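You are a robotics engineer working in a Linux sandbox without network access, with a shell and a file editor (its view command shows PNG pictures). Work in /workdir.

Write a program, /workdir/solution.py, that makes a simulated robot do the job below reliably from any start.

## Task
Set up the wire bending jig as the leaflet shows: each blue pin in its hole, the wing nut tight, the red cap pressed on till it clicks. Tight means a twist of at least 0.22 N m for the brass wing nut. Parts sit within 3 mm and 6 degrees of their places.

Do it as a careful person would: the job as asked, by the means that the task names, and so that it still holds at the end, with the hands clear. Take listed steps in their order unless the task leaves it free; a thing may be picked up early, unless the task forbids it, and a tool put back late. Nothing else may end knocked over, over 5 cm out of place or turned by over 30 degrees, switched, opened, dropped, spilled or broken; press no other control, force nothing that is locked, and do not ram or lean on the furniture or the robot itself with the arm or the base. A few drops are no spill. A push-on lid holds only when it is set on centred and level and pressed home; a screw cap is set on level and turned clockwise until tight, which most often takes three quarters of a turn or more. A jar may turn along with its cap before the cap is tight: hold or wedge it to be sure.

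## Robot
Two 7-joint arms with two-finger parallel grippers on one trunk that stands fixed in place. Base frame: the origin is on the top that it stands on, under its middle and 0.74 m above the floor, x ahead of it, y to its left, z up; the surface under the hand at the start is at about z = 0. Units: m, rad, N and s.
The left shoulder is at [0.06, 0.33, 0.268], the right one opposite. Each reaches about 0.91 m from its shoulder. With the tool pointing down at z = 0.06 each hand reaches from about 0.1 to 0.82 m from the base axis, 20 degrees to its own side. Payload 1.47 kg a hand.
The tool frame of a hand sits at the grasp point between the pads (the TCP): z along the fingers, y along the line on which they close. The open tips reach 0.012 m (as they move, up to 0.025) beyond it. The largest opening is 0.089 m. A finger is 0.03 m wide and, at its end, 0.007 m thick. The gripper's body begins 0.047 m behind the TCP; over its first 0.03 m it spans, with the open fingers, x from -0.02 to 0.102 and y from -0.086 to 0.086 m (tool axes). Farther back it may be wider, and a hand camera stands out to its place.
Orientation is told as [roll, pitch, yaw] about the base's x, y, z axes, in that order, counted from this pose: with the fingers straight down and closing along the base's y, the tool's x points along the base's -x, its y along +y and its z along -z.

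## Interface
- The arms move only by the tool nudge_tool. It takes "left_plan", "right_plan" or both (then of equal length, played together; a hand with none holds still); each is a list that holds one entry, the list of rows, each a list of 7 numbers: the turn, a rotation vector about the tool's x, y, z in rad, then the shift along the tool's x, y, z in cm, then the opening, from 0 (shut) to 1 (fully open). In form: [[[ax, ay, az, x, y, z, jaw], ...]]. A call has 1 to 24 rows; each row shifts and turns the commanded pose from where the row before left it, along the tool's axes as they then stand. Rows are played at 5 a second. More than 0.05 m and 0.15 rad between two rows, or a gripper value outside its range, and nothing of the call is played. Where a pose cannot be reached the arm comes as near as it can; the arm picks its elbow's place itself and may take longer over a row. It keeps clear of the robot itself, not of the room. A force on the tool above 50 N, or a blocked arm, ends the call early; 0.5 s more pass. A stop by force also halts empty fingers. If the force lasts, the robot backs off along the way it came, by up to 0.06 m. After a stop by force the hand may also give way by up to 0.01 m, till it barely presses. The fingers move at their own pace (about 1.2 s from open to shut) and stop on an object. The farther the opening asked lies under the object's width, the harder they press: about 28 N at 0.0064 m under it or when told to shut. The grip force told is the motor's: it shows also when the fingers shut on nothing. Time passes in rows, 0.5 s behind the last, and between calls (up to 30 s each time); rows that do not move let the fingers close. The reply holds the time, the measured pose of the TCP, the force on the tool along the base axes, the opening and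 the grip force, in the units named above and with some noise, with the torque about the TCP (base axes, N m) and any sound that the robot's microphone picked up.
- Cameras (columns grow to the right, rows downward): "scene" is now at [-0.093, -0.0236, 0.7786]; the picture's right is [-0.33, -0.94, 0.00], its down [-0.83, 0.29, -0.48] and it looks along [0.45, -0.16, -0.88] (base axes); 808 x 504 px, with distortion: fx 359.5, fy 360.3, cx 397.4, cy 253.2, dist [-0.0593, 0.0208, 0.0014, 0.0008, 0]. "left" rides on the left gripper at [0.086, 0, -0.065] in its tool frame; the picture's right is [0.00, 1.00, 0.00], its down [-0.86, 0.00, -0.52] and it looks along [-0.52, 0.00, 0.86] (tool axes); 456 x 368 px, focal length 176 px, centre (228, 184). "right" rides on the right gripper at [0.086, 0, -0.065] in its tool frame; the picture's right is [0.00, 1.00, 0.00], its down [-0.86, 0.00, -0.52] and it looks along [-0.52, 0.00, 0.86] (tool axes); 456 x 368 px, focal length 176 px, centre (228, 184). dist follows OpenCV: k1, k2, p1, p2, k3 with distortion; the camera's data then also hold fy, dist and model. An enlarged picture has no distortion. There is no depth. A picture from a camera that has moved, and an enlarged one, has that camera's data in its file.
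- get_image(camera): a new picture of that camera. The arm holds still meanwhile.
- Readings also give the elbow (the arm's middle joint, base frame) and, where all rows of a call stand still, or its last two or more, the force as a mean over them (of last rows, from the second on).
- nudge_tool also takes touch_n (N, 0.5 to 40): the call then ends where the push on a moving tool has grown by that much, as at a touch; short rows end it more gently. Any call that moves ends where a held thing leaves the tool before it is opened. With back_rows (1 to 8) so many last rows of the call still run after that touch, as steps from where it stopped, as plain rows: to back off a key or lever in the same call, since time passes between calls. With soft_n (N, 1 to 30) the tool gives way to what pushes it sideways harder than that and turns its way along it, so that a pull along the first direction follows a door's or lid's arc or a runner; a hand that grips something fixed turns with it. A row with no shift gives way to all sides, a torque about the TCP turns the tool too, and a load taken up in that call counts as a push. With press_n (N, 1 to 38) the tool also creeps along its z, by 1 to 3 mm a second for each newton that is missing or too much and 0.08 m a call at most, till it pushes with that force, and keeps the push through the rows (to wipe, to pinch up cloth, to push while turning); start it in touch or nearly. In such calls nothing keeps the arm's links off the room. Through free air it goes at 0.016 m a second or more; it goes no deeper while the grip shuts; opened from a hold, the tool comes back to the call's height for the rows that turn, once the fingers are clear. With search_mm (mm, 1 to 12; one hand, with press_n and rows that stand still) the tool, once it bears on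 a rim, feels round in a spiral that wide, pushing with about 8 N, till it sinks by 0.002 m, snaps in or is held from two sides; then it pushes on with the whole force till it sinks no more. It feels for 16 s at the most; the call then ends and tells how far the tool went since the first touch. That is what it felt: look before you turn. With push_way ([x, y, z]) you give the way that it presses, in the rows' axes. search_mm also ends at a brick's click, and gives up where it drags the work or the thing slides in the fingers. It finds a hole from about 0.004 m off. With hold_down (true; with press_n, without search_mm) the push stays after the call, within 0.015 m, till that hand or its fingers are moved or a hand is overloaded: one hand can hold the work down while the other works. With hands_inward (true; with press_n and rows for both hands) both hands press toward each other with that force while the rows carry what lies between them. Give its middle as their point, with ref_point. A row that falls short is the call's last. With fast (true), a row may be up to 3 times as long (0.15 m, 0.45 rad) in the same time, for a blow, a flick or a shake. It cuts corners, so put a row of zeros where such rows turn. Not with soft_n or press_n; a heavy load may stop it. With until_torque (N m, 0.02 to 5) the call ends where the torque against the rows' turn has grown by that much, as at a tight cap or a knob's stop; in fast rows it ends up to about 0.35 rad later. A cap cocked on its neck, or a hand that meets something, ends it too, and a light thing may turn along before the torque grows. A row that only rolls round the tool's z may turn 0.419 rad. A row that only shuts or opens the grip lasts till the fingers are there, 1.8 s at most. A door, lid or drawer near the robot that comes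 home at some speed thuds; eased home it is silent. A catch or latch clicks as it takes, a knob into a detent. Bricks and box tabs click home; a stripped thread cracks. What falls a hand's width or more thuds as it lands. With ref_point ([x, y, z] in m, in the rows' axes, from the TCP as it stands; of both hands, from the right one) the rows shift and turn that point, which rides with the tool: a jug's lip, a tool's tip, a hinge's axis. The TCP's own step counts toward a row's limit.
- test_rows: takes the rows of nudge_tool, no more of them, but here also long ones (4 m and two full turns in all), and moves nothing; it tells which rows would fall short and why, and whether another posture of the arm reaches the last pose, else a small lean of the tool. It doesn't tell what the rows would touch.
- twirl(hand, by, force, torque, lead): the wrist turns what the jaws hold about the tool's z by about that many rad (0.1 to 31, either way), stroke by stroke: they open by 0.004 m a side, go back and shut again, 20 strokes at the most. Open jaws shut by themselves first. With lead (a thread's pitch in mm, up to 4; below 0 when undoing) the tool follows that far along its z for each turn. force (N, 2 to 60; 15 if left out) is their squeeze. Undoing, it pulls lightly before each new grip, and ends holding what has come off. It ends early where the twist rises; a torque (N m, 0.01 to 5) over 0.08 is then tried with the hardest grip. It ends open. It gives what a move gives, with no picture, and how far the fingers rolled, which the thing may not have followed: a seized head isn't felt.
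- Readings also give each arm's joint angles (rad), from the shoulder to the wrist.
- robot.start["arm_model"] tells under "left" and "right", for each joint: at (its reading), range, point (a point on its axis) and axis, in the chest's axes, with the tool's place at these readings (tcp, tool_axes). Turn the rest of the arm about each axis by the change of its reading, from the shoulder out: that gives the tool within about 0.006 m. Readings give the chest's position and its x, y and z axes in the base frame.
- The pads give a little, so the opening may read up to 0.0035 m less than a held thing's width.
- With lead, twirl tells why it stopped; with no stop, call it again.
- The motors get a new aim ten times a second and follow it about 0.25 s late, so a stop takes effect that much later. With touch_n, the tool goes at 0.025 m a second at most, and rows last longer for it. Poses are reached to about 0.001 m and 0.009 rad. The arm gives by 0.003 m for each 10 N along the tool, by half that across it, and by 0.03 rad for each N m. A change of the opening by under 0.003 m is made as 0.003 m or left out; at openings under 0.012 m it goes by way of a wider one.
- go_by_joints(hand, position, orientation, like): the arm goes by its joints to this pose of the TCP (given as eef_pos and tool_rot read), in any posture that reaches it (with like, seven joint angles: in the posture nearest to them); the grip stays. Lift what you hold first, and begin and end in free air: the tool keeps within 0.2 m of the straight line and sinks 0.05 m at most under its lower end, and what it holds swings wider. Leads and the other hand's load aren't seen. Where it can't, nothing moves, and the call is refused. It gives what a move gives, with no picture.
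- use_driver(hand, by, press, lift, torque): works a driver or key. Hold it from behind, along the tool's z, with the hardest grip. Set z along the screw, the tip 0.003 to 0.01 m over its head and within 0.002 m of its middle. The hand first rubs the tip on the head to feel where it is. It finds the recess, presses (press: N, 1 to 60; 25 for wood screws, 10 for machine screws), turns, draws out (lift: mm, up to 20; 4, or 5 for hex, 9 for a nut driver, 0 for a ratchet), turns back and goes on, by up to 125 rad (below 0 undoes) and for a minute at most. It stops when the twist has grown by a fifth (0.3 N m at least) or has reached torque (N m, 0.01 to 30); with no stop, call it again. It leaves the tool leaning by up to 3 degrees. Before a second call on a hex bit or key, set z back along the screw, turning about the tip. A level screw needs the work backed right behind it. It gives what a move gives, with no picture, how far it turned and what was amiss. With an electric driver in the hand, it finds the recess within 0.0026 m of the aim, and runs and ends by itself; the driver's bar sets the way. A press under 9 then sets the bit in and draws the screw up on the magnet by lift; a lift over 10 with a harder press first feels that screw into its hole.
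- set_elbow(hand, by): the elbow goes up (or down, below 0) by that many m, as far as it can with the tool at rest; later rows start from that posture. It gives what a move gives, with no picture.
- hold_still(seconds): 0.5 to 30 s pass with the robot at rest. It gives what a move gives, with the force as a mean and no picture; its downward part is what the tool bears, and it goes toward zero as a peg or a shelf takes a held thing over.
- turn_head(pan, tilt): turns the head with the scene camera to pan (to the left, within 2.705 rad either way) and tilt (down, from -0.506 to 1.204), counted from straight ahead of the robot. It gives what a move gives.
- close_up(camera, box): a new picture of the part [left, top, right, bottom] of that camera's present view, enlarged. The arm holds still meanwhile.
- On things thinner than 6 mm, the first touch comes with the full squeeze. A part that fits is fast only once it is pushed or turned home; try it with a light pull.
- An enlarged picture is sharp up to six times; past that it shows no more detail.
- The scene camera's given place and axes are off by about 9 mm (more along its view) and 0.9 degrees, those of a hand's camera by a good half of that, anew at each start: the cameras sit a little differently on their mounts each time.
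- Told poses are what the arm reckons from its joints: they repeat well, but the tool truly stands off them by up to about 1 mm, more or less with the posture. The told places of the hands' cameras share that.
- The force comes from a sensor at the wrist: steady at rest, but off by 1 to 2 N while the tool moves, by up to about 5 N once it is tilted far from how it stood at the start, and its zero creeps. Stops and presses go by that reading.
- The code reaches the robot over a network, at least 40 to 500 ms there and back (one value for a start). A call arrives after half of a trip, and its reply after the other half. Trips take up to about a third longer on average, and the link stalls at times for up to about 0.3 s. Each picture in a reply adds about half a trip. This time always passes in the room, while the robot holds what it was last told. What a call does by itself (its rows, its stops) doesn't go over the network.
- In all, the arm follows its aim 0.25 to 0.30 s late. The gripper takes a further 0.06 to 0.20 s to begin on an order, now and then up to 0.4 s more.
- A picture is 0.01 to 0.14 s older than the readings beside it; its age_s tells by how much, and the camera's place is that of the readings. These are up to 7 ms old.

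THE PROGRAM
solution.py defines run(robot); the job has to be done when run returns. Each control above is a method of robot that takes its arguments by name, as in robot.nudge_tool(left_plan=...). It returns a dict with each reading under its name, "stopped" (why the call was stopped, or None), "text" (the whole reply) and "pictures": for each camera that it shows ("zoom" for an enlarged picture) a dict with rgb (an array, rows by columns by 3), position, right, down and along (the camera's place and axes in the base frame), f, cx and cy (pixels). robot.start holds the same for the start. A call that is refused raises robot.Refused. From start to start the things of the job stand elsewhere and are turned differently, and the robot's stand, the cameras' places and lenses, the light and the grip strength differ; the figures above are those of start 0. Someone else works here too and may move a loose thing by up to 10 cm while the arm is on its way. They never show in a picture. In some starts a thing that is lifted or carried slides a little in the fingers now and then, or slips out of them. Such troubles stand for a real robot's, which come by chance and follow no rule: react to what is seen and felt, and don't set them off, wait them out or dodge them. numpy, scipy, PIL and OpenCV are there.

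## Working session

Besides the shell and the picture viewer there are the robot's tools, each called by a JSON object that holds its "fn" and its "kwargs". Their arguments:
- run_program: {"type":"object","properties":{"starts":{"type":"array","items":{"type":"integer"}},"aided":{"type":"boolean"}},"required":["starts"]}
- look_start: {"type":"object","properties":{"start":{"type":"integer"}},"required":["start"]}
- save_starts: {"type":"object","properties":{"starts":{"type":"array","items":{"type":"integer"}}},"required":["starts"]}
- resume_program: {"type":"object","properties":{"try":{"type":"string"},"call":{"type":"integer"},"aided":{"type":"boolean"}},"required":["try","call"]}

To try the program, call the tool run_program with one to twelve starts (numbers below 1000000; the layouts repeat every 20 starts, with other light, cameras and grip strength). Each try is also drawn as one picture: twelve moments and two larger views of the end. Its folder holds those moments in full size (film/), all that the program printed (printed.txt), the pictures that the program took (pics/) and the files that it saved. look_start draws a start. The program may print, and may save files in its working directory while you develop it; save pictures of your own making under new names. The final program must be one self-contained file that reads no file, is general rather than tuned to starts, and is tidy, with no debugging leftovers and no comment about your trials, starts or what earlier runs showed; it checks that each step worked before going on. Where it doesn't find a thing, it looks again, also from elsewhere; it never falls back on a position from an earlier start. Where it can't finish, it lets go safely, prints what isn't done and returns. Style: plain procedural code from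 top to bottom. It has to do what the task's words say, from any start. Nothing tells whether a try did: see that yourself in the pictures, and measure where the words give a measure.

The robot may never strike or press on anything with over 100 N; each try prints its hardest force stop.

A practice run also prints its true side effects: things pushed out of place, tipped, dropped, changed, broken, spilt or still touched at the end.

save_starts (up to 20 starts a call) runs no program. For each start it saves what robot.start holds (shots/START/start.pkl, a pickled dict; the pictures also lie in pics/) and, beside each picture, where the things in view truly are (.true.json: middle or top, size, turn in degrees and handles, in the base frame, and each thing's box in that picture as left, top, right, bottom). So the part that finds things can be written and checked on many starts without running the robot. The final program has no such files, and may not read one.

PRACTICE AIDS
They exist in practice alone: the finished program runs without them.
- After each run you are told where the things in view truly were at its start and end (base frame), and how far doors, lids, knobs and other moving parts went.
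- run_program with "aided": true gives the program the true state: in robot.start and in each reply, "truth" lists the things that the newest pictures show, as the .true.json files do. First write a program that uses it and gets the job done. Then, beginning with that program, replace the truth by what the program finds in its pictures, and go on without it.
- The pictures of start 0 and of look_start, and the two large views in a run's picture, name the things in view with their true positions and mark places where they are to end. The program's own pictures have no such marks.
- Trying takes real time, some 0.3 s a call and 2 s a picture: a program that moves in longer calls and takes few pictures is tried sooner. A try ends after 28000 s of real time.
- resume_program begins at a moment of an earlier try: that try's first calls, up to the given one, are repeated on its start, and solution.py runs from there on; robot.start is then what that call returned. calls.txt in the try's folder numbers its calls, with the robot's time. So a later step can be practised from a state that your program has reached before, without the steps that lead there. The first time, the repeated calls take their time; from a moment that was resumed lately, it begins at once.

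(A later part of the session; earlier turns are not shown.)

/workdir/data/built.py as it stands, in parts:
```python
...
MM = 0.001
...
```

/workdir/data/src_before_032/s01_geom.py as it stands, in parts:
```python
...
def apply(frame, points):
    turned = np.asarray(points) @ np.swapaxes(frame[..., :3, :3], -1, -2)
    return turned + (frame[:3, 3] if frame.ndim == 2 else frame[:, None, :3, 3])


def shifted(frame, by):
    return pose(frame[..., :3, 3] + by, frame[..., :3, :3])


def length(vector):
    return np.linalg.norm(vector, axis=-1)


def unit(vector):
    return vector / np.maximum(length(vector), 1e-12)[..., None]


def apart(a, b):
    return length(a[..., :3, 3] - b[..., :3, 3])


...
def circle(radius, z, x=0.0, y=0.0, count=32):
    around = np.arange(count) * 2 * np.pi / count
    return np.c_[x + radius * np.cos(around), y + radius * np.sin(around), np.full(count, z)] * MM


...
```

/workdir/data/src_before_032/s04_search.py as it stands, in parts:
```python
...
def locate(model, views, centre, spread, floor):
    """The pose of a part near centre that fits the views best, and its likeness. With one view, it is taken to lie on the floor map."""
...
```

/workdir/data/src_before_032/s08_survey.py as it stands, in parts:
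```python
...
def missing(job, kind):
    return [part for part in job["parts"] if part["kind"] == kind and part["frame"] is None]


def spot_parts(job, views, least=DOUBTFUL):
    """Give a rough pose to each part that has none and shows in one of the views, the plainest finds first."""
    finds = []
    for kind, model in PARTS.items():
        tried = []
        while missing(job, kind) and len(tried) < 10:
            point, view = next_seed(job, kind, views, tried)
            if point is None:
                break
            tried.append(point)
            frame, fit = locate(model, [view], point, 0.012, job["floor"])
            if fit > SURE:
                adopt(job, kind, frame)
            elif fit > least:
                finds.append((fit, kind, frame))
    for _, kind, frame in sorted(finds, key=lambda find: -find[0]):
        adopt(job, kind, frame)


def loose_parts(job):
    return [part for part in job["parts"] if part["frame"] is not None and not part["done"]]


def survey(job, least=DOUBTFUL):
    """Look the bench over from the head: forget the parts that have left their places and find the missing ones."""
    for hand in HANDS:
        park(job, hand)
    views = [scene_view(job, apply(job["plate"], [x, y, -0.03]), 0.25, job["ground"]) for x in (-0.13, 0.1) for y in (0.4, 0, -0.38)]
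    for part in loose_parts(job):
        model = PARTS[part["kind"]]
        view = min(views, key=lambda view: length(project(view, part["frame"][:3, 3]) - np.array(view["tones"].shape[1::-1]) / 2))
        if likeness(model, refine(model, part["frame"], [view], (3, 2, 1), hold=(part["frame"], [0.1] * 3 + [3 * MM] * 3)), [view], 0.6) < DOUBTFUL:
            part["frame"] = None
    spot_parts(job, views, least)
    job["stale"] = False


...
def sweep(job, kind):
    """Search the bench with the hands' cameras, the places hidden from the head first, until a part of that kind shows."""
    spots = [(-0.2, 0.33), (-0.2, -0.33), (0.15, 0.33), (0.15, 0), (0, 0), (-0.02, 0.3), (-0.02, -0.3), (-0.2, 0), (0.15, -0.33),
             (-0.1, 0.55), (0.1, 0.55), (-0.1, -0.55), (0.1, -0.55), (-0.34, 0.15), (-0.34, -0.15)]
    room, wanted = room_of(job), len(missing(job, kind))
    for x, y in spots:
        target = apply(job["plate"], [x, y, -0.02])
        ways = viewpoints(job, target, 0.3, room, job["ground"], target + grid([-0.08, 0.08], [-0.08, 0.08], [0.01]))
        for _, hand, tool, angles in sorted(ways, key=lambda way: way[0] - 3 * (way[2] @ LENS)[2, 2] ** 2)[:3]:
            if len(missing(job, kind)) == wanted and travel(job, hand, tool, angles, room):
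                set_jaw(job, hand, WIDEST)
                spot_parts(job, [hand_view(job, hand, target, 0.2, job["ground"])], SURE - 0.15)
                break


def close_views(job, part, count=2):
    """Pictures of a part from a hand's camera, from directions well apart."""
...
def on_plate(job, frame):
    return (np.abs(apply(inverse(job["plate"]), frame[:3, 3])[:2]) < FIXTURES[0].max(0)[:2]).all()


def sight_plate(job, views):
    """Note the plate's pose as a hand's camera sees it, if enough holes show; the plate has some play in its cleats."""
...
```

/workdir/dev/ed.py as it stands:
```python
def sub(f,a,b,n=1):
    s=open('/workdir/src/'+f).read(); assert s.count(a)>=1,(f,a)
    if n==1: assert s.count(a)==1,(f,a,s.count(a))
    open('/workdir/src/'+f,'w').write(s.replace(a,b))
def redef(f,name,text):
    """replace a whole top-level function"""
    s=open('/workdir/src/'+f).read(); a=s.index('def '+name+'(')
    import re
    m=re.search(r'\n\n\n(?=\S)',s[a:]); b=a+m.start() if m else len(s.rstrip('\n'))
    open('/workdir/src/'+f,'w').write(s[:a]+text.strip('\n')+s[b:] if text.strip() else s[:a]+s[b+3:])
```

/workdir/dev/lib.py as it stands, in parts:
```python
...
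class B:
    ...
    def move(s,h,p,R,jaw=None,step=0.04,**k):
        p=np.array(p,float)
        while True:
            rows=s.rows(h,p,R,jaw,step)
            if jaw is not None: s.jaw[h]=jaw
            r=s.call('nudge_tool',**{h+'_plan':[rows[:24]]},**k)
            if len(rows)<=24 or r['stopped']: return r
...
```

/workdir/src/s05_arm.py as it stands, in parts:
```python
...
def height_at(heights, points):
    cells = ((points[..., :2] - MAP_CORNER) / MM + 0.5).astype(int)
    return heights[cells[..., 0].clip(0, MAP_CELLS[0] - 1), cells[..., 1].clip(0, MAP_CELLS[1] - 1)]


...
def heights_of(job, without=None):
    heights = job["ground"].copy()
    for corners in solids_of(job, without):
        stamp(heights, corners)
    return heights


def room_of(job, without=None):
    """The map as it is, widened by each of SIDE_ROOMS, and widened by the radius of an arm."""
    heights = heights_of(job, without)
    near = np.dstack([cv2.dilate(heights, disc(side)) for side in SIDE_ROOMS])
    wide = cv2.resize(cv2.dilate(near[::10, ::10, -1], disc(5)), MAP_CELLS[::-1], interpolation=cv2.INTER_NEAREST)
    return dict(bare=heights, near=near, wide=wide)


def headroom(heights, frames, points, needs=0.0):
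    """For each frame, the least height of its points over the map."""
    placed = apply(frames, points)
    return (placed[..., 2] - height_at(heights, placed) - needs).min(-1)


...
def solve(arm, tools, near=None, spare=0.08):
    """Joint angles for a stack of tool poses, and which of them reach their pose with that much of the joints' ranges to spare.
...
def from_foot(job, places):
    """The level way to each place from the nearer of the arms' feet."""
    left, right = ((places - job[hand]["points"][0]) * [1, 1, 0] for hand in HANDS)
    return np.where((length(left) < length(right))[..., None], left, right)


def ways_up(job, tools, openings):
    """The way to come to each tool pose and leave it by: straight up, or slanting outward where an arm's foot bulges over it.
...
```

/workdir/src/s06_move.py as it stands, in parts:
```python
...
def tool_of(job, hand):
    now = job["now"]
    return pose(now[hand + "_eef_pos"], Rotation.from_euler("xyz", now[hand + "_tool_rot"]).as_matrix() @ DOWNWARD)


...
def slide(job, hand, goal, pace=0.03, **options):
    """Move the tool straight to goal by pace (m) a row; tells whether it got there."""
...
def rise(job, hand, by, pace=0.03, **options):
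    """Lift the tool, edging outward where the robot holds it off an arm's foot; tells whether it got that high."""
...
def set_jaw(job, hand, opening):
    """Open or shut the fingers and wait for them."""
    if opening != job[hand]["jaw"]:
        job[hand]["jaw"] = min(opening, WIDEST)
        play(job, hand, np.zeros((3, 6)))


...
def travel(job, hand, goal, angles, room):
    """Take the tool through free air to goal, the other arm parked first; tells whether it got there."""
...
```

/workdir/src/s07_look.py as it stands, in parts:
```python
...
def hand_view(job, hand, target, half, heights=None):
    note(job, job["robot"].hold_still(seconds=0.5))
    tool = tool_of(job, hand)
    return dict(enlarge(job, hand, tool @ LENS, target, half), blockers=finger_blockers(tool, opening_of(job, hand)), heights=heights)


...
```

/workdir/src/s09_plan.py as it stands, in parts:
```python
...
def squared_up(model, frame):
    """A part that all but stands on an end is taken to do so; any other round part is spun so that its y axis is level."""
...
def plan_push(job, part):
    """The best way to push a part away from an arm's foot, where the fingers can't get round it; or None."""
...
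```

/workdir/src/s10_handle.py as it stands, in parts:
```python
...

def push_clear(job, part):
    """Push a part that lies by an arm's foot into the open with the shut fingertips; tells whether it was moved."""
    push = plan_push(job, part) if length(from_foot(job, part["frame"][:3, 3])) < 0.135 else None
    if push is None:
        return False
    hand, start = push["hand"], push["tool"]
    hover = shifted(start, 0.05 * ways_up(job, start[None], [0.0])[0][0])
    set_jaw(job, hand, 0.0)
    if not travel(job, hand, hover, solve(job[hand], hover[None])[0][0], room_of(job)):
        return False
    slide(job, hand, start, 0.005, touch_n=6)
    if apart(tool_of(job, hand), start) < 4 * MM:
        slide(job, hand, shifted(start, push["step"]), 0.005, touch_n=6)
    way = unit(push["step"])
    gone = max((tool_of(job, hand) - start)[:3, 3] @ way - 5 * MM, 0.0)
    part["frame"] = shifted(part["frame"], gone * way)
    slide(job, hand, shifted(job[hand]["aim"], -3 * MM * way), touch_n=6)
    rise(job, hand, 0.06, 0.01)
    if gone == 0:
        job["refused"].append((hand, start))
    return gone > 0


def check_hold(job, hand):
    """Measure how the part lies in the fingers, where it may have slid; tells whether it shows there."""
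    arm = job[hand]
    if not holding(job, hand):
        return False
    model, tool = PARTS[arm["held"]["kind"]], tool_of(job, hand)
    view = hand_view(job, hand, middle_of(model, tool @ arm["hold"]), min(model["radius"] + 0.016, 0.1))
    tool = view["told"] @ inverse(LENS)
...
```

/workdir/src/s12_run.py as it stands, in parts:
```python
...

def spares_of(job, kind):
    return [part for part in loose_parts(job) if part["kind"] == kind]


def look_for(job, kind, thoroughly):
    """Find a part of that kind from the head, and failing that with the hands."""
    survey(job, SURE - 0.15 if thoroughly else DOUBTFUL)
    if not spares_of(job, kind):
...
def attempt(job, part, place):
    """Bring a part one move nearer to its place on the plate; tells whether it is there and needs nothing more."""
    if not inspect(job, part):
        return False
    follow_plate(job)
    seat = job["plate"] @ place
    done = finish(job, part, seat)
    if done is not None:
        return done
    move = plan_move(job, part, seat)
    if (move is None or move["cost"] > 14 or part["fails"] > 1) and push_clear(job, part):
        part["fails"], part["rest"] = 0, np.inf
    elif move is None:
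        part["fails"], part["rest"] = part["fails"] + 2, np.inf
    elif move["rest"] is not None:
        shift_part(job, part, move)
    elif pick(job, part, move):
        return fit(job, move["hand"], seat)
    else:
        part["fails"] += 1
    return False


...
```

View /workdir/pics/m.png

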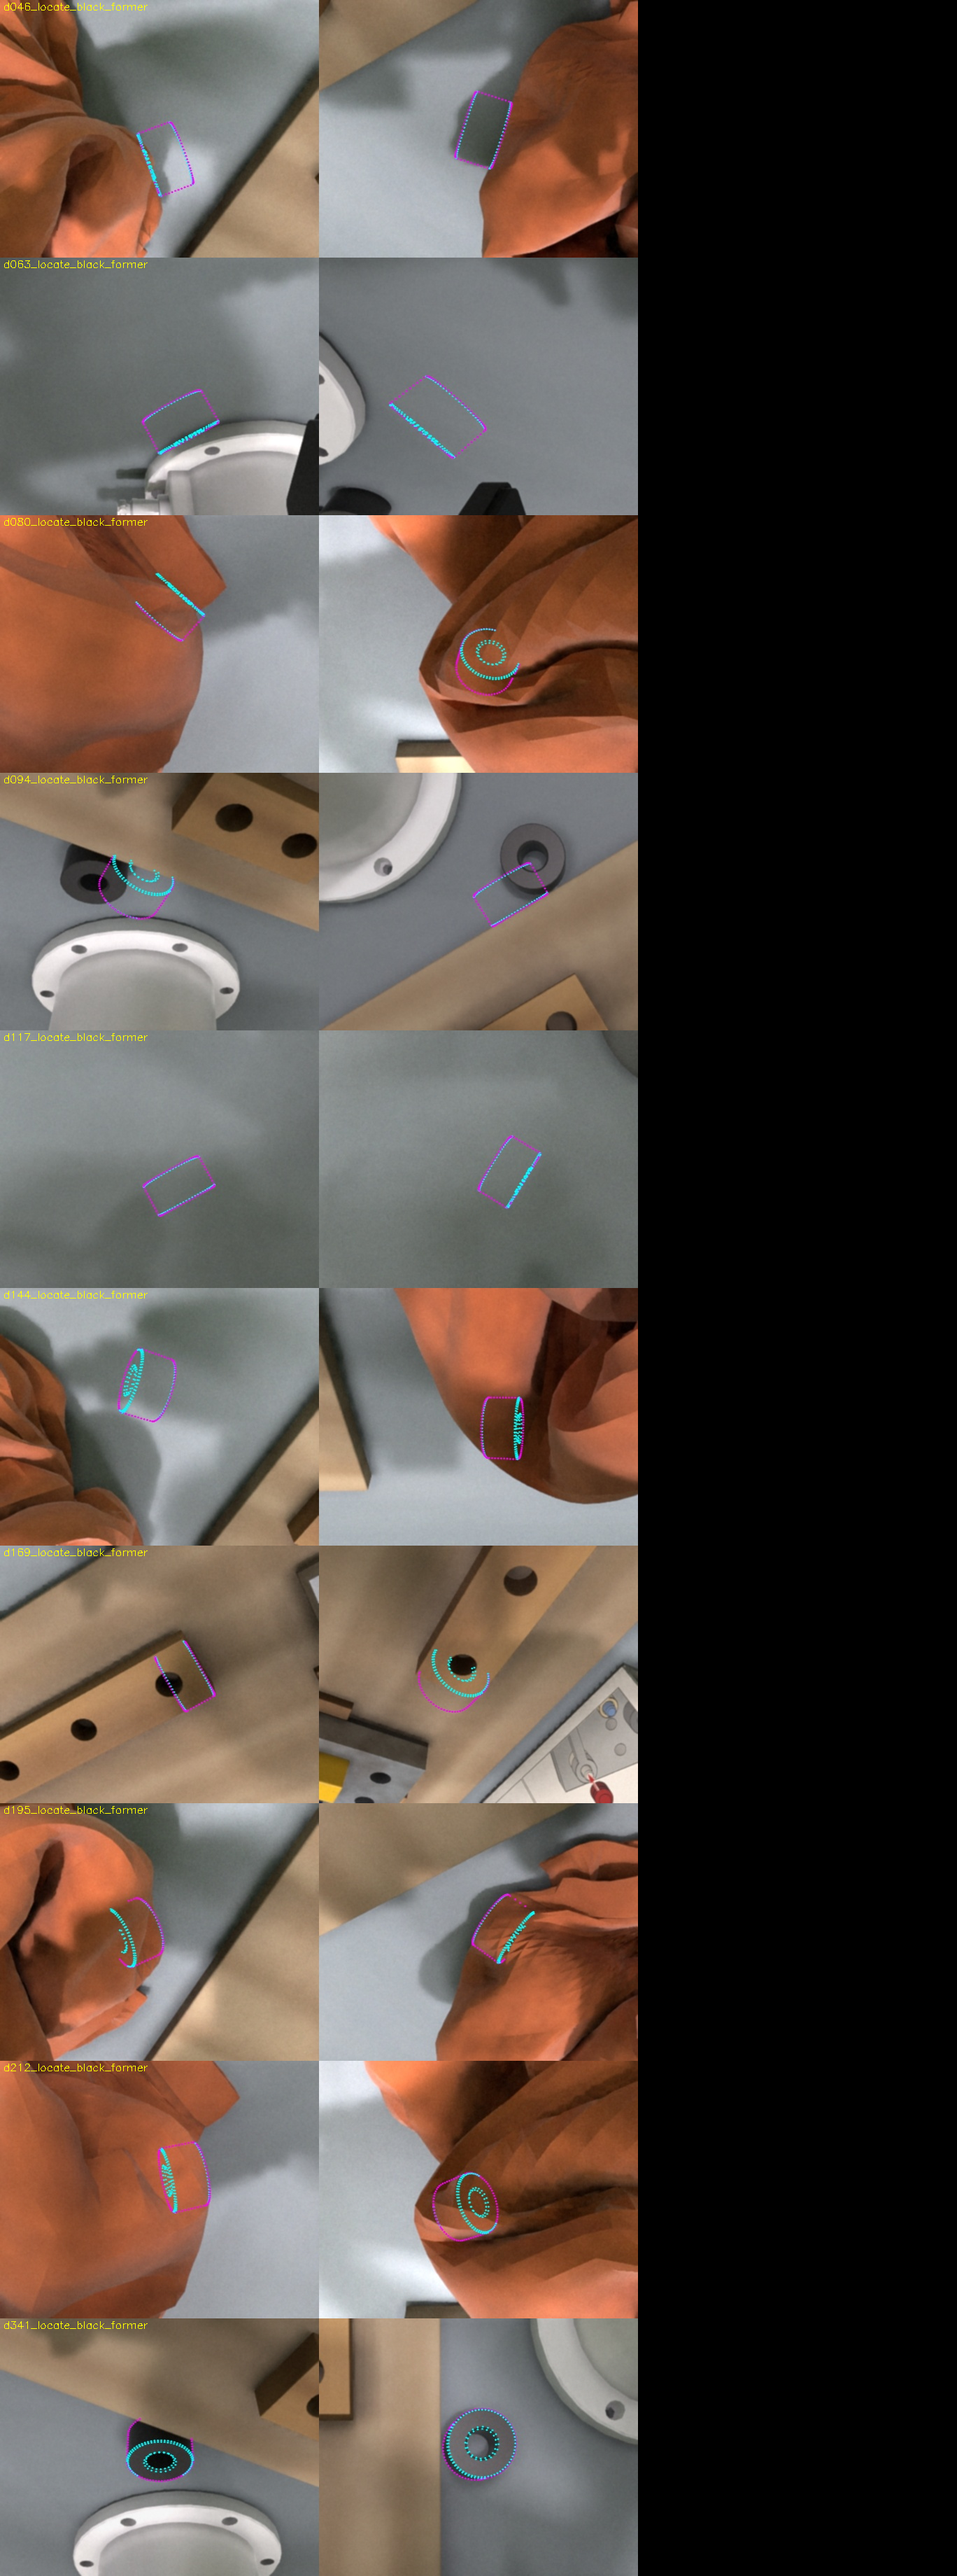

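```bash
cd /workdir; cat > /tmp/e1.py <<'EOF'
exec(open('/workdir/dev/ed.py').read())
redef('s08_survey','adopt','''def vacant(job, frame):
    return all(part["frame"] is None or apart(part["frame"], frame) > 0.011 for part in job["parts"])


def adopt(job, kind, frame):
    """Note a find as a missing part of its kind, unless it lies within something known."""
    if (vacant(job, frame) and frame[2, 3] > height_at(job["ground"], frame[:3, 3])
            and all(what != kind or apart(mirage, frame) > 0.015 for what, mirage in job["mirages"])):
        for part in missing(job, kind)[:1]:
            part["frame"] = frame
''')
sub('s08_survey','''def spot_parts(job, views, least=DOUBTFUL):
    """Give a rough pose to each part that has none and shows in one of the views, the plainest finds first."""
    finds = []
''','''def spot_parts(job, views, least, lost=()):
    """Give a rough pose to each part that has none and shows in one of the views, the plainest finds first.
    A part just lost from sight may only be hidden: its last pose ranks above any doubtful find."""
    finds = [(SURE, kind, frame) for kind, frame in lost]
''')
sub('s08_survey','''def survey(job, least=DOUBTFUL):
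    """Look the bench over from the head: forget the parts that have left their places and find the missing ones."""
''','''def spares_of(job, kind):
    return [part for part in loose_parts(job) if part["kind"] == kind]


def survey(job, least):
    """Look the bench over from the head for the parts that are missing or no longer show at their places."""
''')
sub('s12_run','''def spares_of(job, kind):
    return [part for part in loose_parts(job) if part["kind"] == kind]


''','')
sub('s08_survey','''    for part in loose_parts(job):
        model = PARTS[part["kind"]]
        view = min(''','''    lost = []
    for part in loose_parts(job):
        model = PARTS[part["kind"]]
        view = min(''')
sub('s08_survey','''            part["frame"] = None
    spot_parts(job, views, least)
''','''            lost.append((part["kind"], part["frame"]))
            part["frame"] = None
    spot_parts(job, views, least, lost)
''')
sub('s08_survey','''    room, wanted = room_of(job), len(missing(job, kind))
    for x, y in spots:
        target = apply(job["plate"], [x, y, -0.02])
''','''    for x, y in spots:
        room, target = room_of(job), apply(job["plate"], [x, y, -0.02])
''')
sub('s08_survey','''            if len(missing(job, kind)) == wanted and travel(job, hand, tool, angles, room):
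                set_jaw(job, hand, WIDEST)
                spot_parts(job, [hand_view(job, hand, target, 0.2, job["ground"])], SURE - 0.15)
                break
''','''            if travel(job, hand, tool, angles, room):
                set_jaw(job, hand, WIDEST)
                spot_parts(job, [hand_view(job, hand, target, 0.2, job["ground"])], SURE - 0.15)
                break
        if any(inspect(job, part) for part in spares_of(job, kind)):
            return
''')
redef('s08_survey','inspect','''def measure(job, part, views, around=()):
    """Correct a part's pose by close views, failing that searching at the offsets around it; tells whether it shows."""
    model, heights = PARTS[part["kind"]], heights_of(job, part)
    views = [dict(view, heights=heights) for view in views]
    for offset in (np.zeros(3), *around):
        frame, fit = locate(model, views, part["frame"][:3, 3] + offset, 0.016, job["floor"])
        if fit > SURE and vacant(job, frame) if offset.any() else fit > 0.5:
            part["frame"] = squared_up(model, frame)
            gap = headroom(job["floor"], part["frame"], model["corners"])
            part["frame"][2, 3] -= gap * (abs(gap) < 1.5 * MM)
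            return True
    return False


def inspect(job, part):
    """Measure a part and its neighbours from close by; tells whether it is there."""
    views = close_views(job, part)
    if len(views) < 2:
        return False
    for other in loose_parts(job):
        if other is not part and apart(other["frame"], part["frame"]) < 0.06:
            measure(job, other, views)
    if on_plate(job, part["frame"]):
        sight_plate(job, views)
    if not measure(job, part, views, circle(26, 0, count=6)):
        job["mirages"].append((part["kind"], part["frame"]))
        part["frame"], job["stale"] = None, True
    return part["frame"] is not None
''')
redef('s10_handle','push_clear','''def push_clear(job, part):
    """Push a part that lies by an arm's foot toward the open with the shut fingertips, and see where it has got to.
    Tells whether there was such a push to try."""
    origin = part["frame"]
    push = plan_push(job, part) if length(from_foot(job, origin[:3, 3])) < 0.135 else None
    if push is None:
        return False
    hand, start = push["hand"], push["tool"]
    hover = shifted(start, 0.05 * ways_up(job, start[None], [0.0])[0][0])
    part["fails"] += 1
    set_jaw(job, hand, 0.0)
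    if not travel(job, hand, hover, solve(job[hand], hover[None])[0][0], room_of(job)):
        return True
    slide(job, hand, start, 0.005, touch_n=6)
    if apart(tool_of(job, hand), start) < 4 * MM:
        slide(job, hand, shifted(start, push["step"]), 0.005, touch_n=6)
    way = unit(push["step"])
    gone = max((tool_of(job, hand) - start)[:3, 3] @ way - 5 * MM, 0.0)
    part["frame"] = shifted(origin, gone * way)
    slide(job, hand, shifted(job[hand]["aim"], -3 * MM * way), touch_n=6)
    rise(job, hand, 0.06, 0.01)
    job["refused"].append((hand, start))
    for share in (1, 0.5, 0):
        part["frame"] = shifted(origin, share * gone * way)
        if inspect(job, part):
            if apart(part["frame"], origin) > 8 * MM:
                part["fails"], part["rest"] = 0, np.inf
            break
    return True
''')
sub('s12_run','''    if (move is None or move["cost"] > 14 or part["fails"] > 1) and push_clear(job, part):
        part["fails"], part["rest"] = 0, np.inf
    elif move is None:
''','''    awkward = move is None or part["fails"] % 2 == 0 and (move["cost"] > 14 or part["fails"] > 0)
    if awkward and push_clear(job, part):
        return False
    if move is None:
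''')
EOF
python /tmp/e1.py; grep -n "def circle" -A6 src/s0*.py; grep -n "refused" src/*.py; cat src/s05_arm.py | sed -n 95,220p
```

```text
src/s01_geom.py:87:def circle(radius, z, x=0.0, y=0.0, count=32):
src/s01_geom.py-88-    around = np.arange(count) * 2 * np.pi / count
src/s01_geom.py-89-    return np.c_[x + radius * np.cos(around), y + radius * np.sin(around), np.full(count, z)] * MM
src/s01_geom.py-90-
src/s01_geom.py-91-
src/s01_geom.py-92-def rod(radius, low, high, bevel=0.0, x=0.0, y=0.0):
src/s01_geom.py-93-    levels = [(radius - bevel, low), (radius, low + bevel), (radius, high - bevel), (radius - bevel, high)]
src/s05_arm.py:217:    for who, tool in job["refused"]:
src/s06_move.py:63:    """Go by the joints to goal, in halves if the whole is refused; tells whether the tool got there."""
src/s06_move.py:134:        job["refused"].append((hand, goal))
src/s06_move.py:149:    job = dict(robot=robot, now=robot.start, refused=[], mirages=[], snapped=False, stale=True, ground=np.zeros(MAP_CELLS, np.float32),
src/s10_handle.py:52:    job["refused"].append((hand, goal))
src/s10_handle.py:76:        job["refused"].append((hand, start))
src/s12_run.py:72:    searches, job["refused"] = 0, []
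    return pose(offset, turned) @ arm["tool"], np.stack(points, 1), np.stack(axes, 1)


def plain_posture(arm, tools):
    """A first guess of the joint angles: the elbow up, the arm turned toward the wrist."""
    wrists = tools[:, :3, 3] - 0.25 * tools[:, :3, 2] - arm["points"][0]
    angles = np.tile([0.0, -0.2, 0.0, 2.1, 0.0, 1.1, 0.0], (len(tools), 1))
    angles[:, 0] = np.arctan2(wrists[:, 1], wrists[:, 0]) * arm["axes"][0, 2]
    reached, _, axes = chain(arm, angles)
    angles[:, 6] = np.arctan2((np.cross(reached[:, :3, 1], tools[:, :3, 1]) * axes[:, 6]).sum(1),
                              (reached[:, :3, 1] * tools[:, :3, 1]).sum(1))
    return angles


def converge(arm, tools, angles, sloth):
    """Move rows of joint angles, each joint the less the greater its sloth, to their tool poses; also tells which get there."""
    for _ in range(16):
        reached, points, axes = chain(arm, angles)
        miss = np.c_[tools[:, :3, 3] - reached[:, :3, 3], 0.3 * turn_of(tools[:, :3, :3] @ np.swapaxes(reached[:, :3, :3], 1, 2))]
        slopes = np.concatenate([np.cross(axes, reached[:, None, :3, 3] - points), 0.3 * axes], 2)
        step = np.linalg.solve(slopes @ np.swapaxes(slopes, 1, 2) + 2e-4 * np.diag(sloth), slopes @ miss[..., None])[..., 0]
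        angles = angles + step / np.maximum(np.abs(step).max(1, keepdims=True) / 0.4, 1)
    return angles, length(miss) < MM


def solve(arm, tools, near=None, spare=0.08):
    """Joint angles for a stack of tool poses, and which of them reach their pose with that much of the joints' ranges to spare.
    Where the wrist's roll would run out, the elbow swings aside to make up for it."""
    start = plain_posture(arm, tools) if near is None else np.tile(near, (len(tools), 1))
    angles, reached = converge(arm, tools, start, [1, 1, 4, 1, 2, 1, 1])
    if near is None:
        angles[:, 6] = (angles[:, 6] + np.pi) % (2 * np.pi) - np.pi
    end = arm["limits"][6, 1] - 1.5 * spare
    over = reached & (np.abs(angles[:, 6]) > end) & (np.abs(angles[:, 6]) < end + 0.3)
    if over.any():
        angles[over, 6] = angles[over, 6].clip(-end, end)
        angles[over], reached[over] = converge(arm, tools[over], angles[over], [1, 1, 1, 1, 1, 1, 1e9])
    slack = np.minimum(angles - arm["limits"][:, 0], arm["limits"][:, 1] - angles).min(1)
    return angles, reached & (slack > spare)


def skeleton(arm, angles):
    """The tool's poses and the ends of the arm's links, from its foot to its flange."""
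    tools, points, axes = chain(arm, angles)
    bend = points[:, 4] + axes[:, 4] * ((points[:, 3] - points[:, 4]) * axes[:, 4]).sum(1, keepdims=True)
    upward, aside = points[:, 2] - points[:, 0], points[:, 0] + 0.075 * axes[:, 1] * arm["axes"][0, 2]
    ends = [points[:, 0] * [1, 1, 0], points[:, 0], aside, aside + 0.4 * upward, points[:, 0] + 0.7 * upward, points[:, 3], bend, points[:, 4],
            tools[:, :3, 3] - 0.27 * tools[:, :3, 2], tools[:, :3, 3] - 0.17 * tools[:, :3, 2]]
    return tools, np.stack(ends, 1)


def gaps(points, starts, ends, radii):
    """Distances from points (..., n, 3) to the nearest of some capsules (..., m, 3)."""
    spans, offsets = (ends - starts)[..., None, :, :], points[..., None, :] - starts[..., None, :, :]
    share = np.clip((offsets * spans).sum(-1) / (spans * spans).sum(-1), 0, 1)
    return (length(offsets - share[..., None] * spans) - radii).min(-1)


def foot_room(job, tools, openings):
    """How far each tool pose keeps off the arms' feet, as the robot reckons it, with the fingers at any of these openings."""
    balls = np.vstack([FINGER_BALLS + [0, opening / 2, fingertip(opening), 0] for opening in openings] + [HAND_BALLS])
    balls = np.vstack([balls, balls * [1, -1, 1, 1]])
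    places = from_foot(job, tools[:, :3, 3]) + tools[:, 2, 3:] * UP
    x, y, z = np.moveaxis(apply(pose(places, tools[:, :3, :3]), balls[:, :3]), -1, 0)
    rooms = []
    for middle, radius, bottom, top in FOOT_DRUMS:
        beside, beyond = np.hypot(x - middle, y) - radius, np.maximum(bottom - z, z - top)
        rooms.append(np.hypot(beside.clip(0), beyond.clip(0)) + np.maximum(beside, beyond).clip(max=0) - balls[:, 3])
    return np.min(rooms, axis=(0, 2)) - MM


def from_foot(job, places):
    """The level way to each place from the nearer of the arms' feet."""
    left, right = ((places - job[hand]["points"][0]) * [1, 1, 0] for hand in HANDS)
    return np.where((length(left) < length(right))[..., None], left, right)


def ways_up(job, tools, openings):
    """The way to come to each tool pose and leave it by: straight up, or slanting outward where an arm's foot bulges over it.
    Also tells how far the tool keeps off the foot along it."""
    outward, rooms = unit(from_foot(job, tools[:, :3, 3])), foot_room(job, tools, openings)
    ways, cramped = np.tile(UP, (len(tools), 1)), np.flatnonzero(rooms < 0.04)
    wanted = np.minimum(rooms, 0.012) - 0.3 * MM
    for slant in (0.0, 0.2, 0.45, 0.8):
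        ways[cramped] = UP + slant * outward[cramped]
        rooms[cramped] = np.min([foot_room(job, shifted(tools[cramped], lift * ways[cramped]), openings)
                                 for lift in (0.0, 0.006, 0.013, 0.025, 0.05)], axis=0)
        cramped = cramped[rooms[cramped] < wanted[cramped]]
    return ways, rooms


def arm_room(job, hand, angles, room, openings):
    """For rows of joint angles, how far the arm keeps off the room, itself and the parked other arm."""
    other = job[other_hand(hand)]
    tools, ends = skeleton(job[hand], angles)
    parked = skeleton(other, PARKING[None])[1][0]
    starts, stops, radii = np.vstack([parked[:-1], MAST[0]]), np.vstack([parked[1:], MAST[1]]), np.r_[LINK_RADII, MAST[2]]
    links = np.concatenate([ends[:, 5:], (ends[:, 4:-1] + ends[:, 5:]) / 2], 1)
    girths = np.tile(LINK_RADII[4:], 2)
    gripper = apply(tools, gripper_points(*openings)[0][::16])
    own = ends[:, :5], ends[:, 1:6], LINK_RADII[:5]
    return np.min([(links[..., 2] - height_at(room["wide"], links) - girths).min(1),
                   (gaps(links, starts, stops, radii) - girths).min(1), gaps(gripper, starts, stops, radii).min(1),
                   gaps(gripper, *own).min(1), (gaps(ends[:, 7:], *own) - LINK_RADII[6:]).min(1),
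                   foot_room(job, tools, openings)], axis=0)


def other_hand(hand):
    return HANDS[1 - HANDS.index(hand)]


def reach_costs(job, hand, tools, room, openings=ANY_OPENING):
    """How awkward each tool pose is for the hand, there and a little above (infinite if out of reach), and its angles."""
    ways, passing = ways_up(job, tools, openings)
    costs = 3 * (length(ways) - 1)
    for lift in (0.07, 0.0):
        angles, reached = solve(job[hand], shifted(tools, lift * ways))
        spare = np.minimum(arm_room(job, hand, angles, room, openings), passing)
        costs += np.where(reached & (spare > 0.008), 2 * ramp(spare, 0.05, 0.008) + 2 * ramp(spare, 0.013, 0.008), np.inf)
    costs += 1.5 * ramp(np.abs(angles[:, 5]), 0.35, 0.1) + ramp(np.abs(angles[:, 6]), 2.4, 3.0) + 0.3 * np.abs(angles[:, 4])
    costs += 2 * ramp(angles[:, 3], 2.98, 3.05)
    costs += 1.5 * ramp(length(tools[:, :2, 3] - job[hand]["points"][0, :2]), 0.45, 0.85)
    for who, tool in job["refused"]:
        alike = (apart(tools, tool) < 0.1) & (length(turn_of(tools[:, :3, :3] @ tool[:3, :3].T)) < 0.5)
        costs += 4 * alike * (who == hand)
    return costs, anglesTraceback (most recent call last):
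  File "/tmp/e1.py", line 2, in <module>
    redef('s08_survey','adopt','''def vacant(job, frame):
    ~~~~~^^^^^^^^^^^^^^^^^^^^^^^^^^^^^^^^^^^^^^^^^^^^^^^^
        return all(part["frame"] is None or apart(part["frame"], frame) > 0.011 for part in job["parts"])
        ^^^^^^^^^^^^^^^^^^^^^^^^^^^^^^^^^^^^^^^^^^^^^^^^^^^^^^^^^^^^^^^^^^^^^^^^^^^^^^^^^^^^^^^^^^^^^^^^^
    ...<7 lines>...
                part["frame"] = frame
                ^^^^^^^^^^^^^^^^^^^^^
    ''')
    ^^^^
  File "<string>", line 7, in redef
FileNotFoundError: [Errno 2] No such file or directory: '/workdir/src/s08_survey'
```

```bash
cd /workdir; sed -i -E "s/'(s[0-9]{2}_[a-z]+)'/'\1.py'/g" /tmp/e1.py; python /tmp/e1.py; cat > /tmp/e2.py <<'EOF'
exec(open('/workdir/dev/ed.py').read())
sub('s10_handle.py','''    part["fails"] += 1
    set_jaw(job, hand, 0.0)
    if not travel(job, hand, hover, solve(job[hand], hover[None])[0][0], room_of(job)):
        return True
''','''    part["fails"] += 1
    job["refused"].append((hand, start))
    set_jaw(job, hand, 0.0)
    if not travel(job, hand, hover, solve(job[hand], hover[None])[0][0], room_of(job)):
        return True
''')
sub('s10_handle.py','''    rise(job, hand, 0.06, 0.01)
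    job["refused"].append((hand, start))
    for share in (1, 0.5, 0):
        part["frame"] = shifted(origin, share * gone * way)
        if inspect(job, part):
            if apart(part["frame"], origin) > 8 * MM:
                part["fails"], part["rest"] = 0, np.inf
            break
    return True
''','''    rise(job, hand, 0.06, 0.01)
    for share in (1, 0.5, 0):
        part["frame"] = shifted(origin, share * gone * way)
        if inspect(job, part):
            break
    if part["frame"] is not None and apart(part["frame"], origin) > 8 * MM:
        part["fails"], part["rest"], job["refused"] = 0, np.inf, []
    return True
''')
sub('s10_handle.py','''    part["frame"] = shifted(origin, gone * way)
    slide(job, hand, shifted(job[hand]["aim"], -3''','''    slide(job, hand, shifted(job[hand]["aim"], -3''')
EOF
python /tmp/e2.py; grep -n "def push_clear" -A32 src/s10_handle.py; cat src/s06_move.py src/s11_fit.py; python dev/build.py /tmp/built.py
```

```text
57:def push_clear(job, part):
58-    """Push a part that lies by an arm's foot toward the open with the shut fingertips, and see where it has got to.
59-    Tells whether there was such a push to try."""
60-    origin = part["frame"]
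61-    push = plan_push(job, part) if length(from_foot(job, origin[:3, 3])) < 0.135 else None
62-    if push is None:
63-        return False
64-    hand, start = push["hand"], push["tool"]
65-    hover = shifted(start, 0.05 * ways_up(job, start[None], [0.0])[0][0])
66-    part["fails"] += 1
67-    job["refused"].append((hand, start))
68-    set_jaw(job, hand, 0.0)
69-    if not travel(job, hand, hover, solve(job[hand], hover[None])[0][0], room_of(job)):
70-        return True
71-    slide(job, hand, start, 0.005, touch_n=6)
72-    if apart(tool_of(job, hand), start) < 4 * MM:
73-        slide(job, hand, shifted(start, push["step"]), 0.005, touch_n=6)
74-    way = unit(push["step"])
75-    gone = max((tool_of(job, hand) - start)[:3, 3] @ way - 5 * MM, 0.0)
76-    slide(job, hand, shifted(job[hand]["aim"], -3 * MM * way), touch_n=6)
77-    rise(job, hand, 0.06, 0.01)
78-    for share in (1, 0.5, 0):
79-        part["frame"] = shifted(origin, share * gone * way)
80-        if inspect(job, part):
81-            break
82-    if part["frame"] is not None and apart(part["frame"], origin) > 8 * MM:
83-        part["fails"], part["rest"], job["refused"] = 0, np.inf, []
84-    return True
85-
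86-
87-def check_hold(job, hand):
88-    """Measure how the part lies in the fingers, where it may have slid; tells whether it shows there."""
89-    arm = job[hand]


# ---------------------------------------------------------------- moving

def note(job, reply):
    job["now"] = reply
    job["snapped"] |= "snap" in str(reply.get("heard"))
    return reply


def tool_of(job, hand):
    now = job["now"]
    return pose(now[hand + "_eef_pos"], Rotation.from_euler("xyz", now[hand + "_tool_rot"]).as_matrix() @ DOWNWARD)


def joints_of(job, hand):
    return np.array(job["now"][hand + "_joint angles"])


def opening_of(job, hand):
    return job["now"][hand + "_opening"]


def play(job, hand, rows, **options):
    """Play rows of a turn (rad) and a shift (m) in the tool's axes with the opening last asked; returns the reply."""
    plan = [[*map(float, row[:3]), *map(float, 100 * np.array(row[3:])), float(job[hand]["jaw"] / WIDEST)] for row in rows]
    return note(job, job["robot"].nudge_tool(**{hand + "_plan": [plan]}, **options))


def slide(job, hand, goal, pace=0.03, **options):
    """Move the tool straight to goal by pace (m) a row; tells whether it got there."""
    arm = job[hand]
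    spin, way = turn_of(arm["aim"][:3, :3].T @ goal[:3, :3]), goal[:3, 3] - arm["aim"][:3, 3]
    count = int(np.clip(np.ceil(max(length(way) / pace, length(spin) / 0.12)), 1, 24))
    rows = [[*spin / count, *way / count @ arm["aim"][:3, :3] @ turn(spin * k / count)] for k in range(count)]
    stopped = play(job, hand, rows, **options)["stopped"]
    there = not stopped and apart(tool_of(job, hand), goal) < 3 * MM
    arm["aim"] = goal if there else tool_of(job, hand)
    return there


def rise(job, hand, by, pace=0.03, **options):
    """Lift the tool, edging outward where the robot holds it off an arm's foot; tells whether it got that high."""
    goal = shifted(job[hand]["aim"], by * ways_up(job, job[hand]["aim"][None], [opening_of(job, hand)])[0][0])
    outward = 4 * MM * unit(from_foot(job, goal[:3, 3]))
    for _ in range(4):
        if slide(job, hand, goal, pace, **options):
            return True
        if job["now"]["stopped"] or not slide(job, hand, shifted(job[hand]["aim"], outward), touch_n=8):
            return False
        goal = shifted(goal, outward)
    return False


def set_jaw(job, hand, opening):
    """Open or shut the fingers and wait for them."""
    if opening != job[hand]["jaw"]:
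        job[hand]["jaw"] = min(opening, WIDEST)
        play(job, hand, np.zeros((3, 6)))


def swing(job, hand, goal, angles, splits=2):
    """Go by the joints to goal, in halves if the whole is refused; tells whether the tool got there."""
    orientation = Rotation.from_matrix(goal[:3, :3] @ DOWNWARD).as_euler("xyz")
    try:
        reply = note(job, job["robot"].go_by_joints(hand=hand, position=goal[:3, 3].tolist(),
                                                    orientation=orientation.tolist(), like=angles.tolist()))
    except job["robot"].Refused:
        middle = (joints_of(job, hand) + angles) / 2
        halves = (chain(job[hand], middle[None])[0][0], middle), (goal, angles)
        return splits > 0 and all(swing(job, hand, *half, splits - 1) for half in halves)
    miss = np.inf if reply["stopped"] else apart(tool_of(job, hand), goal)
    job[hand]["aim"] = goal if miss < 3 * MM else tool_of(job, hand)
    return miss < 8 * MM


def swing_is_clear(job, hand, start, end, room):
    """Whether the joints can go straight from start to end with gripper, load and arm clear of everything."""
    arm = job[hand]
    path = np.linspace(start, end, int(np.abs(end - start).max() / 0.03) + 3)
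    opening = round(opening_of(job, hand), 3)
    points = gripper_points(opening)[0]
    if arm["held"] is not None:
        points = np.vstack([points, apply(arm["hold"], PARTS[arm["held"]["kind"]]["skin"])])
    if headroom(room["near"][..., -1], chain(arm, path)[0], points).min() < 0.014:
        return False
    spare = arm_room(job, hand, path, room, [opening])
    return spare.min() > min(0.005, spare[0] - MM)


def legs(arm, start, end):
    """A straight move of the joints, cut into pieces in which the tool strays little from a line."""
    places = chain(arm, np.linspace(start, end, 21))[0][:, :3, 3]
    stray = gaps(places, places[:1], places[-1:] + 1e-6, 0.0).max() / 0.13
    sink = (min(places[0, 2], places[-1, 2]) - places[:, 2].min()) / 0.03
    angles = np.linspace(start, end, int(np.sqrt(max(stray, sink))) + 2)[1:]
    return list(zip(chain(arm, angles)[0], angles))


def route(job, hand, goal, angles, room):
    """The lowest clear way to goal: a pose straight above the tool, then poses to go to by the joints with their angles."""
    arm, here, joints = job[hand], job[hand]["aim"], joints_of(job, hand)
    levels = np.arange(0.0, 0.36, 0.025)
    starts, ends = (shifted(tool, np.maximum(levels - tool[2, 3], 0)[:, None] * UP) for tool in (here, goal))
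    (first, first_fine), (last, last_fine) = solve(arm, starts, joints, 0.01), solve(arm, ends, angles)
    first_fine |= apart(starts, here) == 0
    for k in np.flatnonzero(first_fine & last_fine):
        if swing_is_clear(job, hand, first[k], last[k], room):
            return starts[k], legs(arm, first[k], last[k])[:-1] + [(ends[k], last[k])]
    for posture in ([-0.2, 0.0, 2.1, 0.0, 1.1], [-0.4, 0.0, 1.9, 0.0, 1.55]):
        for share in (0.5, 0.2, 0.8):
            middle = np.r_[(joints[0] + joints[2]) * (1 - share) + (angles[0] + angles[2]) * share, posture, (joints[6] + angles[6]) / 2]
            up = next((k for k in np.flatnonzero(first_fine) if swing_is_clear(job, hand, first[k], middle, room)), None)
            down = next((k for k in np.flatnonzero(last_fine) if swing_is_clear(job, hand, middle, last[k], room)), None)
            if up is not None and down is not None:
                return starts[up], legs(arm, first[up], middle) + legs(arm, middle, last[down])[:-1] + [(ends[down], last[down])]
    return None, []


def travel(job, hand, goal, angles, room):
    """Take the tool through free air to goal, the other arm parked first; tells whether it got there."""
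    if goal is not job[hand]["park"]:
        park(job, other_hand(hand))
    job[hand]["parked"] = False
    above, stages = route(job, hand, goal, angles, room)
    if above is None and job[hand]["aim"][2, 3] < 0.2:
        rise(job, hand, 0.06)
        above, stages = route(job, hand, goal, angles, room)
    there = (above is not None
             and (apart(above, job[hand]["aim"]) < MM or slide(job, hand, above))
             and all(swing(job, hand, *stage) for stage in stages)
             and (apart(goal, job[hand]["aim"]) < MM or slide(job, hand, goal, 0.02)))
    if not there:
        job["refused"].append((hand, goal))
    return there


def park(job, hand):
    """Swing an arm out to its own side, clear of the work and of the scene camera's view."""
    arm = job[hand]
    if not arm["parked"] and not travel(job, hand, arm["park"], PARKING, room_of(job)):
        rise(job, hand, max(0.3 - arm["aim"][2, 3], 0.02))
        if not swing(job, hand, arm["park"], PARKING):
            raise RuntimeError(f"the {hand} arm cannot get out of the way")
    arm["parked"] = True


def new_job(robot):
    job = dict(robot=robot, now=robot.start, refused=[], mirages=[], snapped=False, stale=True, ground=np.zeros(MAP_CELLS, np.float32),
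               parts=[dict(kind=kind, frame=None, done=None, rest=np.inf, fails=0) for _, kind, _ in STEPS])
    for corners in UNSEEN:
        stamp(job["ground"], corners)
    for name in HANDS + ("scene",):
        picture = robot.start["pictures"][name]
        lens = dict(f=picture["f"], centre=np.array([picture["cx"], picture["cy"]]), size=np.array(picture["rgb"].shape[1::-1]))
        job[name] = dict(lens=lens, mount=np.eye(4), balance=np.zeros(2))
    for hand in HANDS:
        arm = arm_of(robot.start, hand)
        job[hand].update(arm, park=chain(arm, PARKING[None])[0][0], parked=False, aim=tool_of(job, hand), jaw=WIDEST, held=None)
    return job


# ---------------------------------------------------------------- fitting a part

TIGHT = 0.3
WRIST_END = 2.2


def height_over(job, hand, goal):
    return tool_of(job, hand)[2, 3] - goal[2, 3]


def downhill(job, hand):
    """The way to push so that the tool goes straight down: under load the arm gives outward as well as upward."""
    return unit(0.2 * unit((job[hand]["points"][0] - job[hand]["aim"][:3, 3]) * [1, 1, 0]) - UP)


def press(job, hand, force, rows, way=-UP, **options):
    """Push down with that force for so many rows."""
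    play(job, hand, np.zeros((rows, 6)), press_n=force, push_way=(way @ job[hand]["aim"][:3, :3]).tolist(), **options)
    job[hand]["aim"] = tool_of(job, hand)


def insert(job, hand, targets, short=0.0):
    """Lower the held part into its place, or to short (m) over it; returns the tool's pose with the part home, or None."""
    for _ in range(3):
        goal = line_up(job, hand, targets, 0.04)
        if goal is None:
            return None
        slide(job, hand, shifted(goal, -2 * MM * UP), 0.003, touch_n=8)
        if holding(job, hand) and height_over(job, hand, goal) > short + 3 * MM:
            press(job, hand, 10, 3, search_mm=3)
        if holding(job, hand) and height_over(job, hand, goal) < short + 3 * MM:
            return goal
        rise(job, hand, 0.055 - height_over(job, hand, goal), 0.005)
    return None


def winding(arm, angles):
    """The angle of the wrist's last joint, counted clockwise as seen from behind the tool."""
    return angles[..., 6] * np.sign(arm["axes"][6] @ arm["tool"][:3, 2])


def twist(job, hand, centre, angle, step=0.14, **options):
    """Turn the tool clockwise about the vertical through centre; tells whether it went all the way."""
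    count = int(np.ceil(abs(angle) / step))
    turning = pose(centre, about("z", -angle / count)) @ pose(-centre)
    row = inverse(job[hand]["aim"]) @ turning @ job[hand]["aim"]
    stopped = play(job, hand, [[*turn_of(row[:3, :3]), *row[:3, 3].round(6)]] * count, **options)["stopped"]
    job[hand]["aim"] = tool_of(job, hand) if stopped or "press_n" in options else np.linalg.matrix_power(turning, count) @ job[hand]["aim"]
    return not stopped


def start_nut(job, hand, seat):
    """Set the held nut on the stud with the wrist wound back, turn it into the thread and let go; tells whether it got there."""
    arm = job[hand]
    wound = winding(arm, solve(arm, (seat @ inverse(arm["hold"]))[None])[0][0])
    goal = insert(job, hand, (seat @ pose(axes=about("z", wound + WRIST_END)))[None], 8 * MM)
    if goal is not None:
        for _ in range(2):
            stroke = np.clip(WRIST_END - winding(arm, joints_of(job, hand)), 0.1, WRIST_END)
            twist(job, hand, (goal @ arm["hold"])[:3, 3], stroke, press_n=4, until_torque=TIGHT)
        let_go(job, hand)
    return goal is not None


def screw_down(job, part, seat):
    """Turn the nut on the stud by its hub, half a turn at a time, until it resists twice; tells whether it did."""
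    grip, room = PARTS["nut"]["grips"][0], room_of(job)
    wings = pose(seat[:3, 3], about("z", np.arctan2(*part["frame"][1::-1, 0])))
    tools = equals(PARTS["nut"], wings) @ pose((fingertip(grip["width"]) - 3.5 * MM) * UP, DOWNWARD)
    ways = []
    for hand in HANDS:
        costs, angles = reach_costs(job, hand, shifted(tools, 0.05 * UP), room)
        costs += np.abs(winding(job[hand], angles) - WRIST_END + np.pi / 2) + 3 * job[hand]["parked"]
        ways += [(cost, hand, tool, posture) for cost, tool, posture in zip(costs, tools, angles)]
    _, hand, tool, angles = min(ways, key=lambda way: way[0])
    if not travel(job, hand, shifted(tool, 0.05 * UP), angles, room):
        return False
    arm, tool, resisted = job[hand], plate_shift(job, hand, seat[:3, 3]) @ tool, 0
    centre, arm["release"] = tool[:3, 3], 52 * MM
    set_jaw(job, hand, arm["release"])
    if not (slide(job, hand, shifted(tool, 0.04 * UP)) and slide(job, hand, tool, 0.005, touch_n=6)):
        resisted = -1
    for _ in range(24):
        if resisted in (-1, 2):
            break
        set_jaw(job, hand, 0.0)
        stroke = np.clip(WRIST_END - winding(arm, joints_of(job, hand)), 0.6, 3.3)
        free = twist(job, hand, centre, min(stroke, 0.6) if resisted else stroke, 0.03 if resisted else 0.14, until_torque=TIGHT)
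        say('   stroke', state(job, hand), truth_near('nut', seat[:3, 3] + [0, 0, 0.0045]))
        resisted = -1 if opening_of(job, hand) < 10 * MM else 0 if free else resisted + 1
        set_jaw(job, hand, arm["release"])
        slide(job, hand, pose(centre, about("z", np.arctan2(*arm["aim"][1::-1, 1]) - np.pi / 2) @ DOWNWARD))
        if resisted < 2 and winding(arm, joints_of(job, hand)) > WRIST_END - 0.3:
            twist(job, hand, centre, -np.pi)
    part["frame"] = pose(seat[:3, 3], arm["aim"][:3, :3] @ DOWNWARD)
    let_go(job, hand)
    return resisted == 2


def start_cap(job, hand, seat):
    """Set the held cap on the post, press as hard as the grip bears and let go; tells whether it got there."""
    job["snapped"] = False
    goal = insert(job, hand, equals(PARTS["cap"], seat), 5 * MM)
    if goal is not None:
        press(job, hand, 16, 8, downhill(job, hand))
        let_go(job, hand)
    return goal is not None


def press_home(job, seat):
    """Press the cap on the post with the shut fingertips, ever harder, until it snaps on; tells whether it did."""
    room = room_of(job)
    tools = pose(seat[:3, 3] + (8 * MM + fingertip(0.0)) * UP, facing(np.radians(np.arange(0, 360, 45))))
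    ways = []
    for hand in HANDS:
        costs, angles = reach_costs(job, hand, shifted(tools, 0.04 * UP), room)
        costs += 3 * job[hand]["parked"] + 0.2 * np.abs(angles - joints_of(job, hand)).max(1)
        ways += [(cost, hand, tool, posture) for cost, tool, posture in zip(costs, tools, angles)]
    _, hand, tool, angles = min(ways, key=lambda way: way[0])
    if not travel(job, hand, shifted(tool, 0.04 * UP), angles, room):
        return False
    set_jaw(job, hand, 0.0)
    slide(job, hand, shifted(tool, -2 * MM * UP), 0.004, touch_n=5)
    for force in (20, 30, 38):
        if not job["snapped"]:
            press(job, hand, force, 8, downhill(job, hand))
            say('   press', force, state(job, hand), height_over(job, hand, tool) / MM)
    for _ in range(8):
        if not job["snapped"] and job["now"][hand + "_contact_force"][2] < 46:
            play(job, hand, [[0, 0, 0, *MM * downhill(job, hand) @ job[hand]["aim"][:3, :3]], [0] * 6])
            say('   push', state(job, hand), height_over(job, hand, tool) / MM)
    job[hand]["aim"] = tool_of(job, hand)
    rise(job, hand, 0.06, 0.01)
    return job["snapped"]


def sits_at(model, frame, seat, above=2.5 * MM):
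    """Whether a pose is that of a part at its seat, or at most that far above it."""
    offset = frame[:3, 3] - seat[:3, 3]
    return length(offset[:2]) < 2.5 * MM and -2.5 * MM < offset[2] < above and turn_apart(model, frame, seat) < 0.1


def shows_at(job, hand, part, seat):
    """Whether the hand's camera, from where it is, shows a part at that seat."""
    model = PARTS[part["kind"]]
    set_jaw(job, hand, WIDEST)
    view = hand_view(job, hand, middle_of(model, seat), min(model["radius"] + 0.025, 0.12), heights_of(job, part))
    seen, share = settle(model, seat, [view], [0.03, 0.03, 0.1, MM, MM, 2 * MM])
    return share > 0.6 and sits_at(model, seen, seat)


def fit(job, hand, seat):
    """Bring the held part to its seat and let go; tells whether it is seen to need nothing more."""
    part = job[hand]["held"]
    model = PARTS[part["kind"]]
    if part["kind"] == "nut":
        start_nut(job, hand, seat)
    elif part["kind"] == "cap":
        if start_cap(job, hand, seat) and job["snapped"]:
            return shows_at(job, hand, part, seat)
    elif insert(job, hand, equals(model, seat, True)) is not None:
        let_go(job, hand)
        return shows_at(job, hand, part, seat)
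    put_aside(job, hand)
    return False


def finish(job, part, seat):
    """For a part that was just measured: None unless it is at or over its seat, else whether it could be made fast there."""
    model = PARTS[part["kind"]]
    if part["kind"] == "nut" and sits_at(dict(symmetry="round"), part["frame"], seat, 10 * MM):
        return screw_down(job, part, seat) and inspect(job, part) and sits_at(dict(symmetry="round"), part["frame"], seat, 1.5 * MM)
    if part["kind"] == "cap" and sits_at(dict(symmetry="ends"), part["frame"], seat, 6 * MM) and part["frame"][2, 2] > 0:
        snapped = job["snapped"] or press_home(job, seat)
        return inspect(job, part) and sits_at(model, part["frame"], seat, 2.5 * MM if snapped else 0.8 * MM)
    return sits_at(model, part["frame"], seat) or None
unused top: []
lines 2196 longest 158
```

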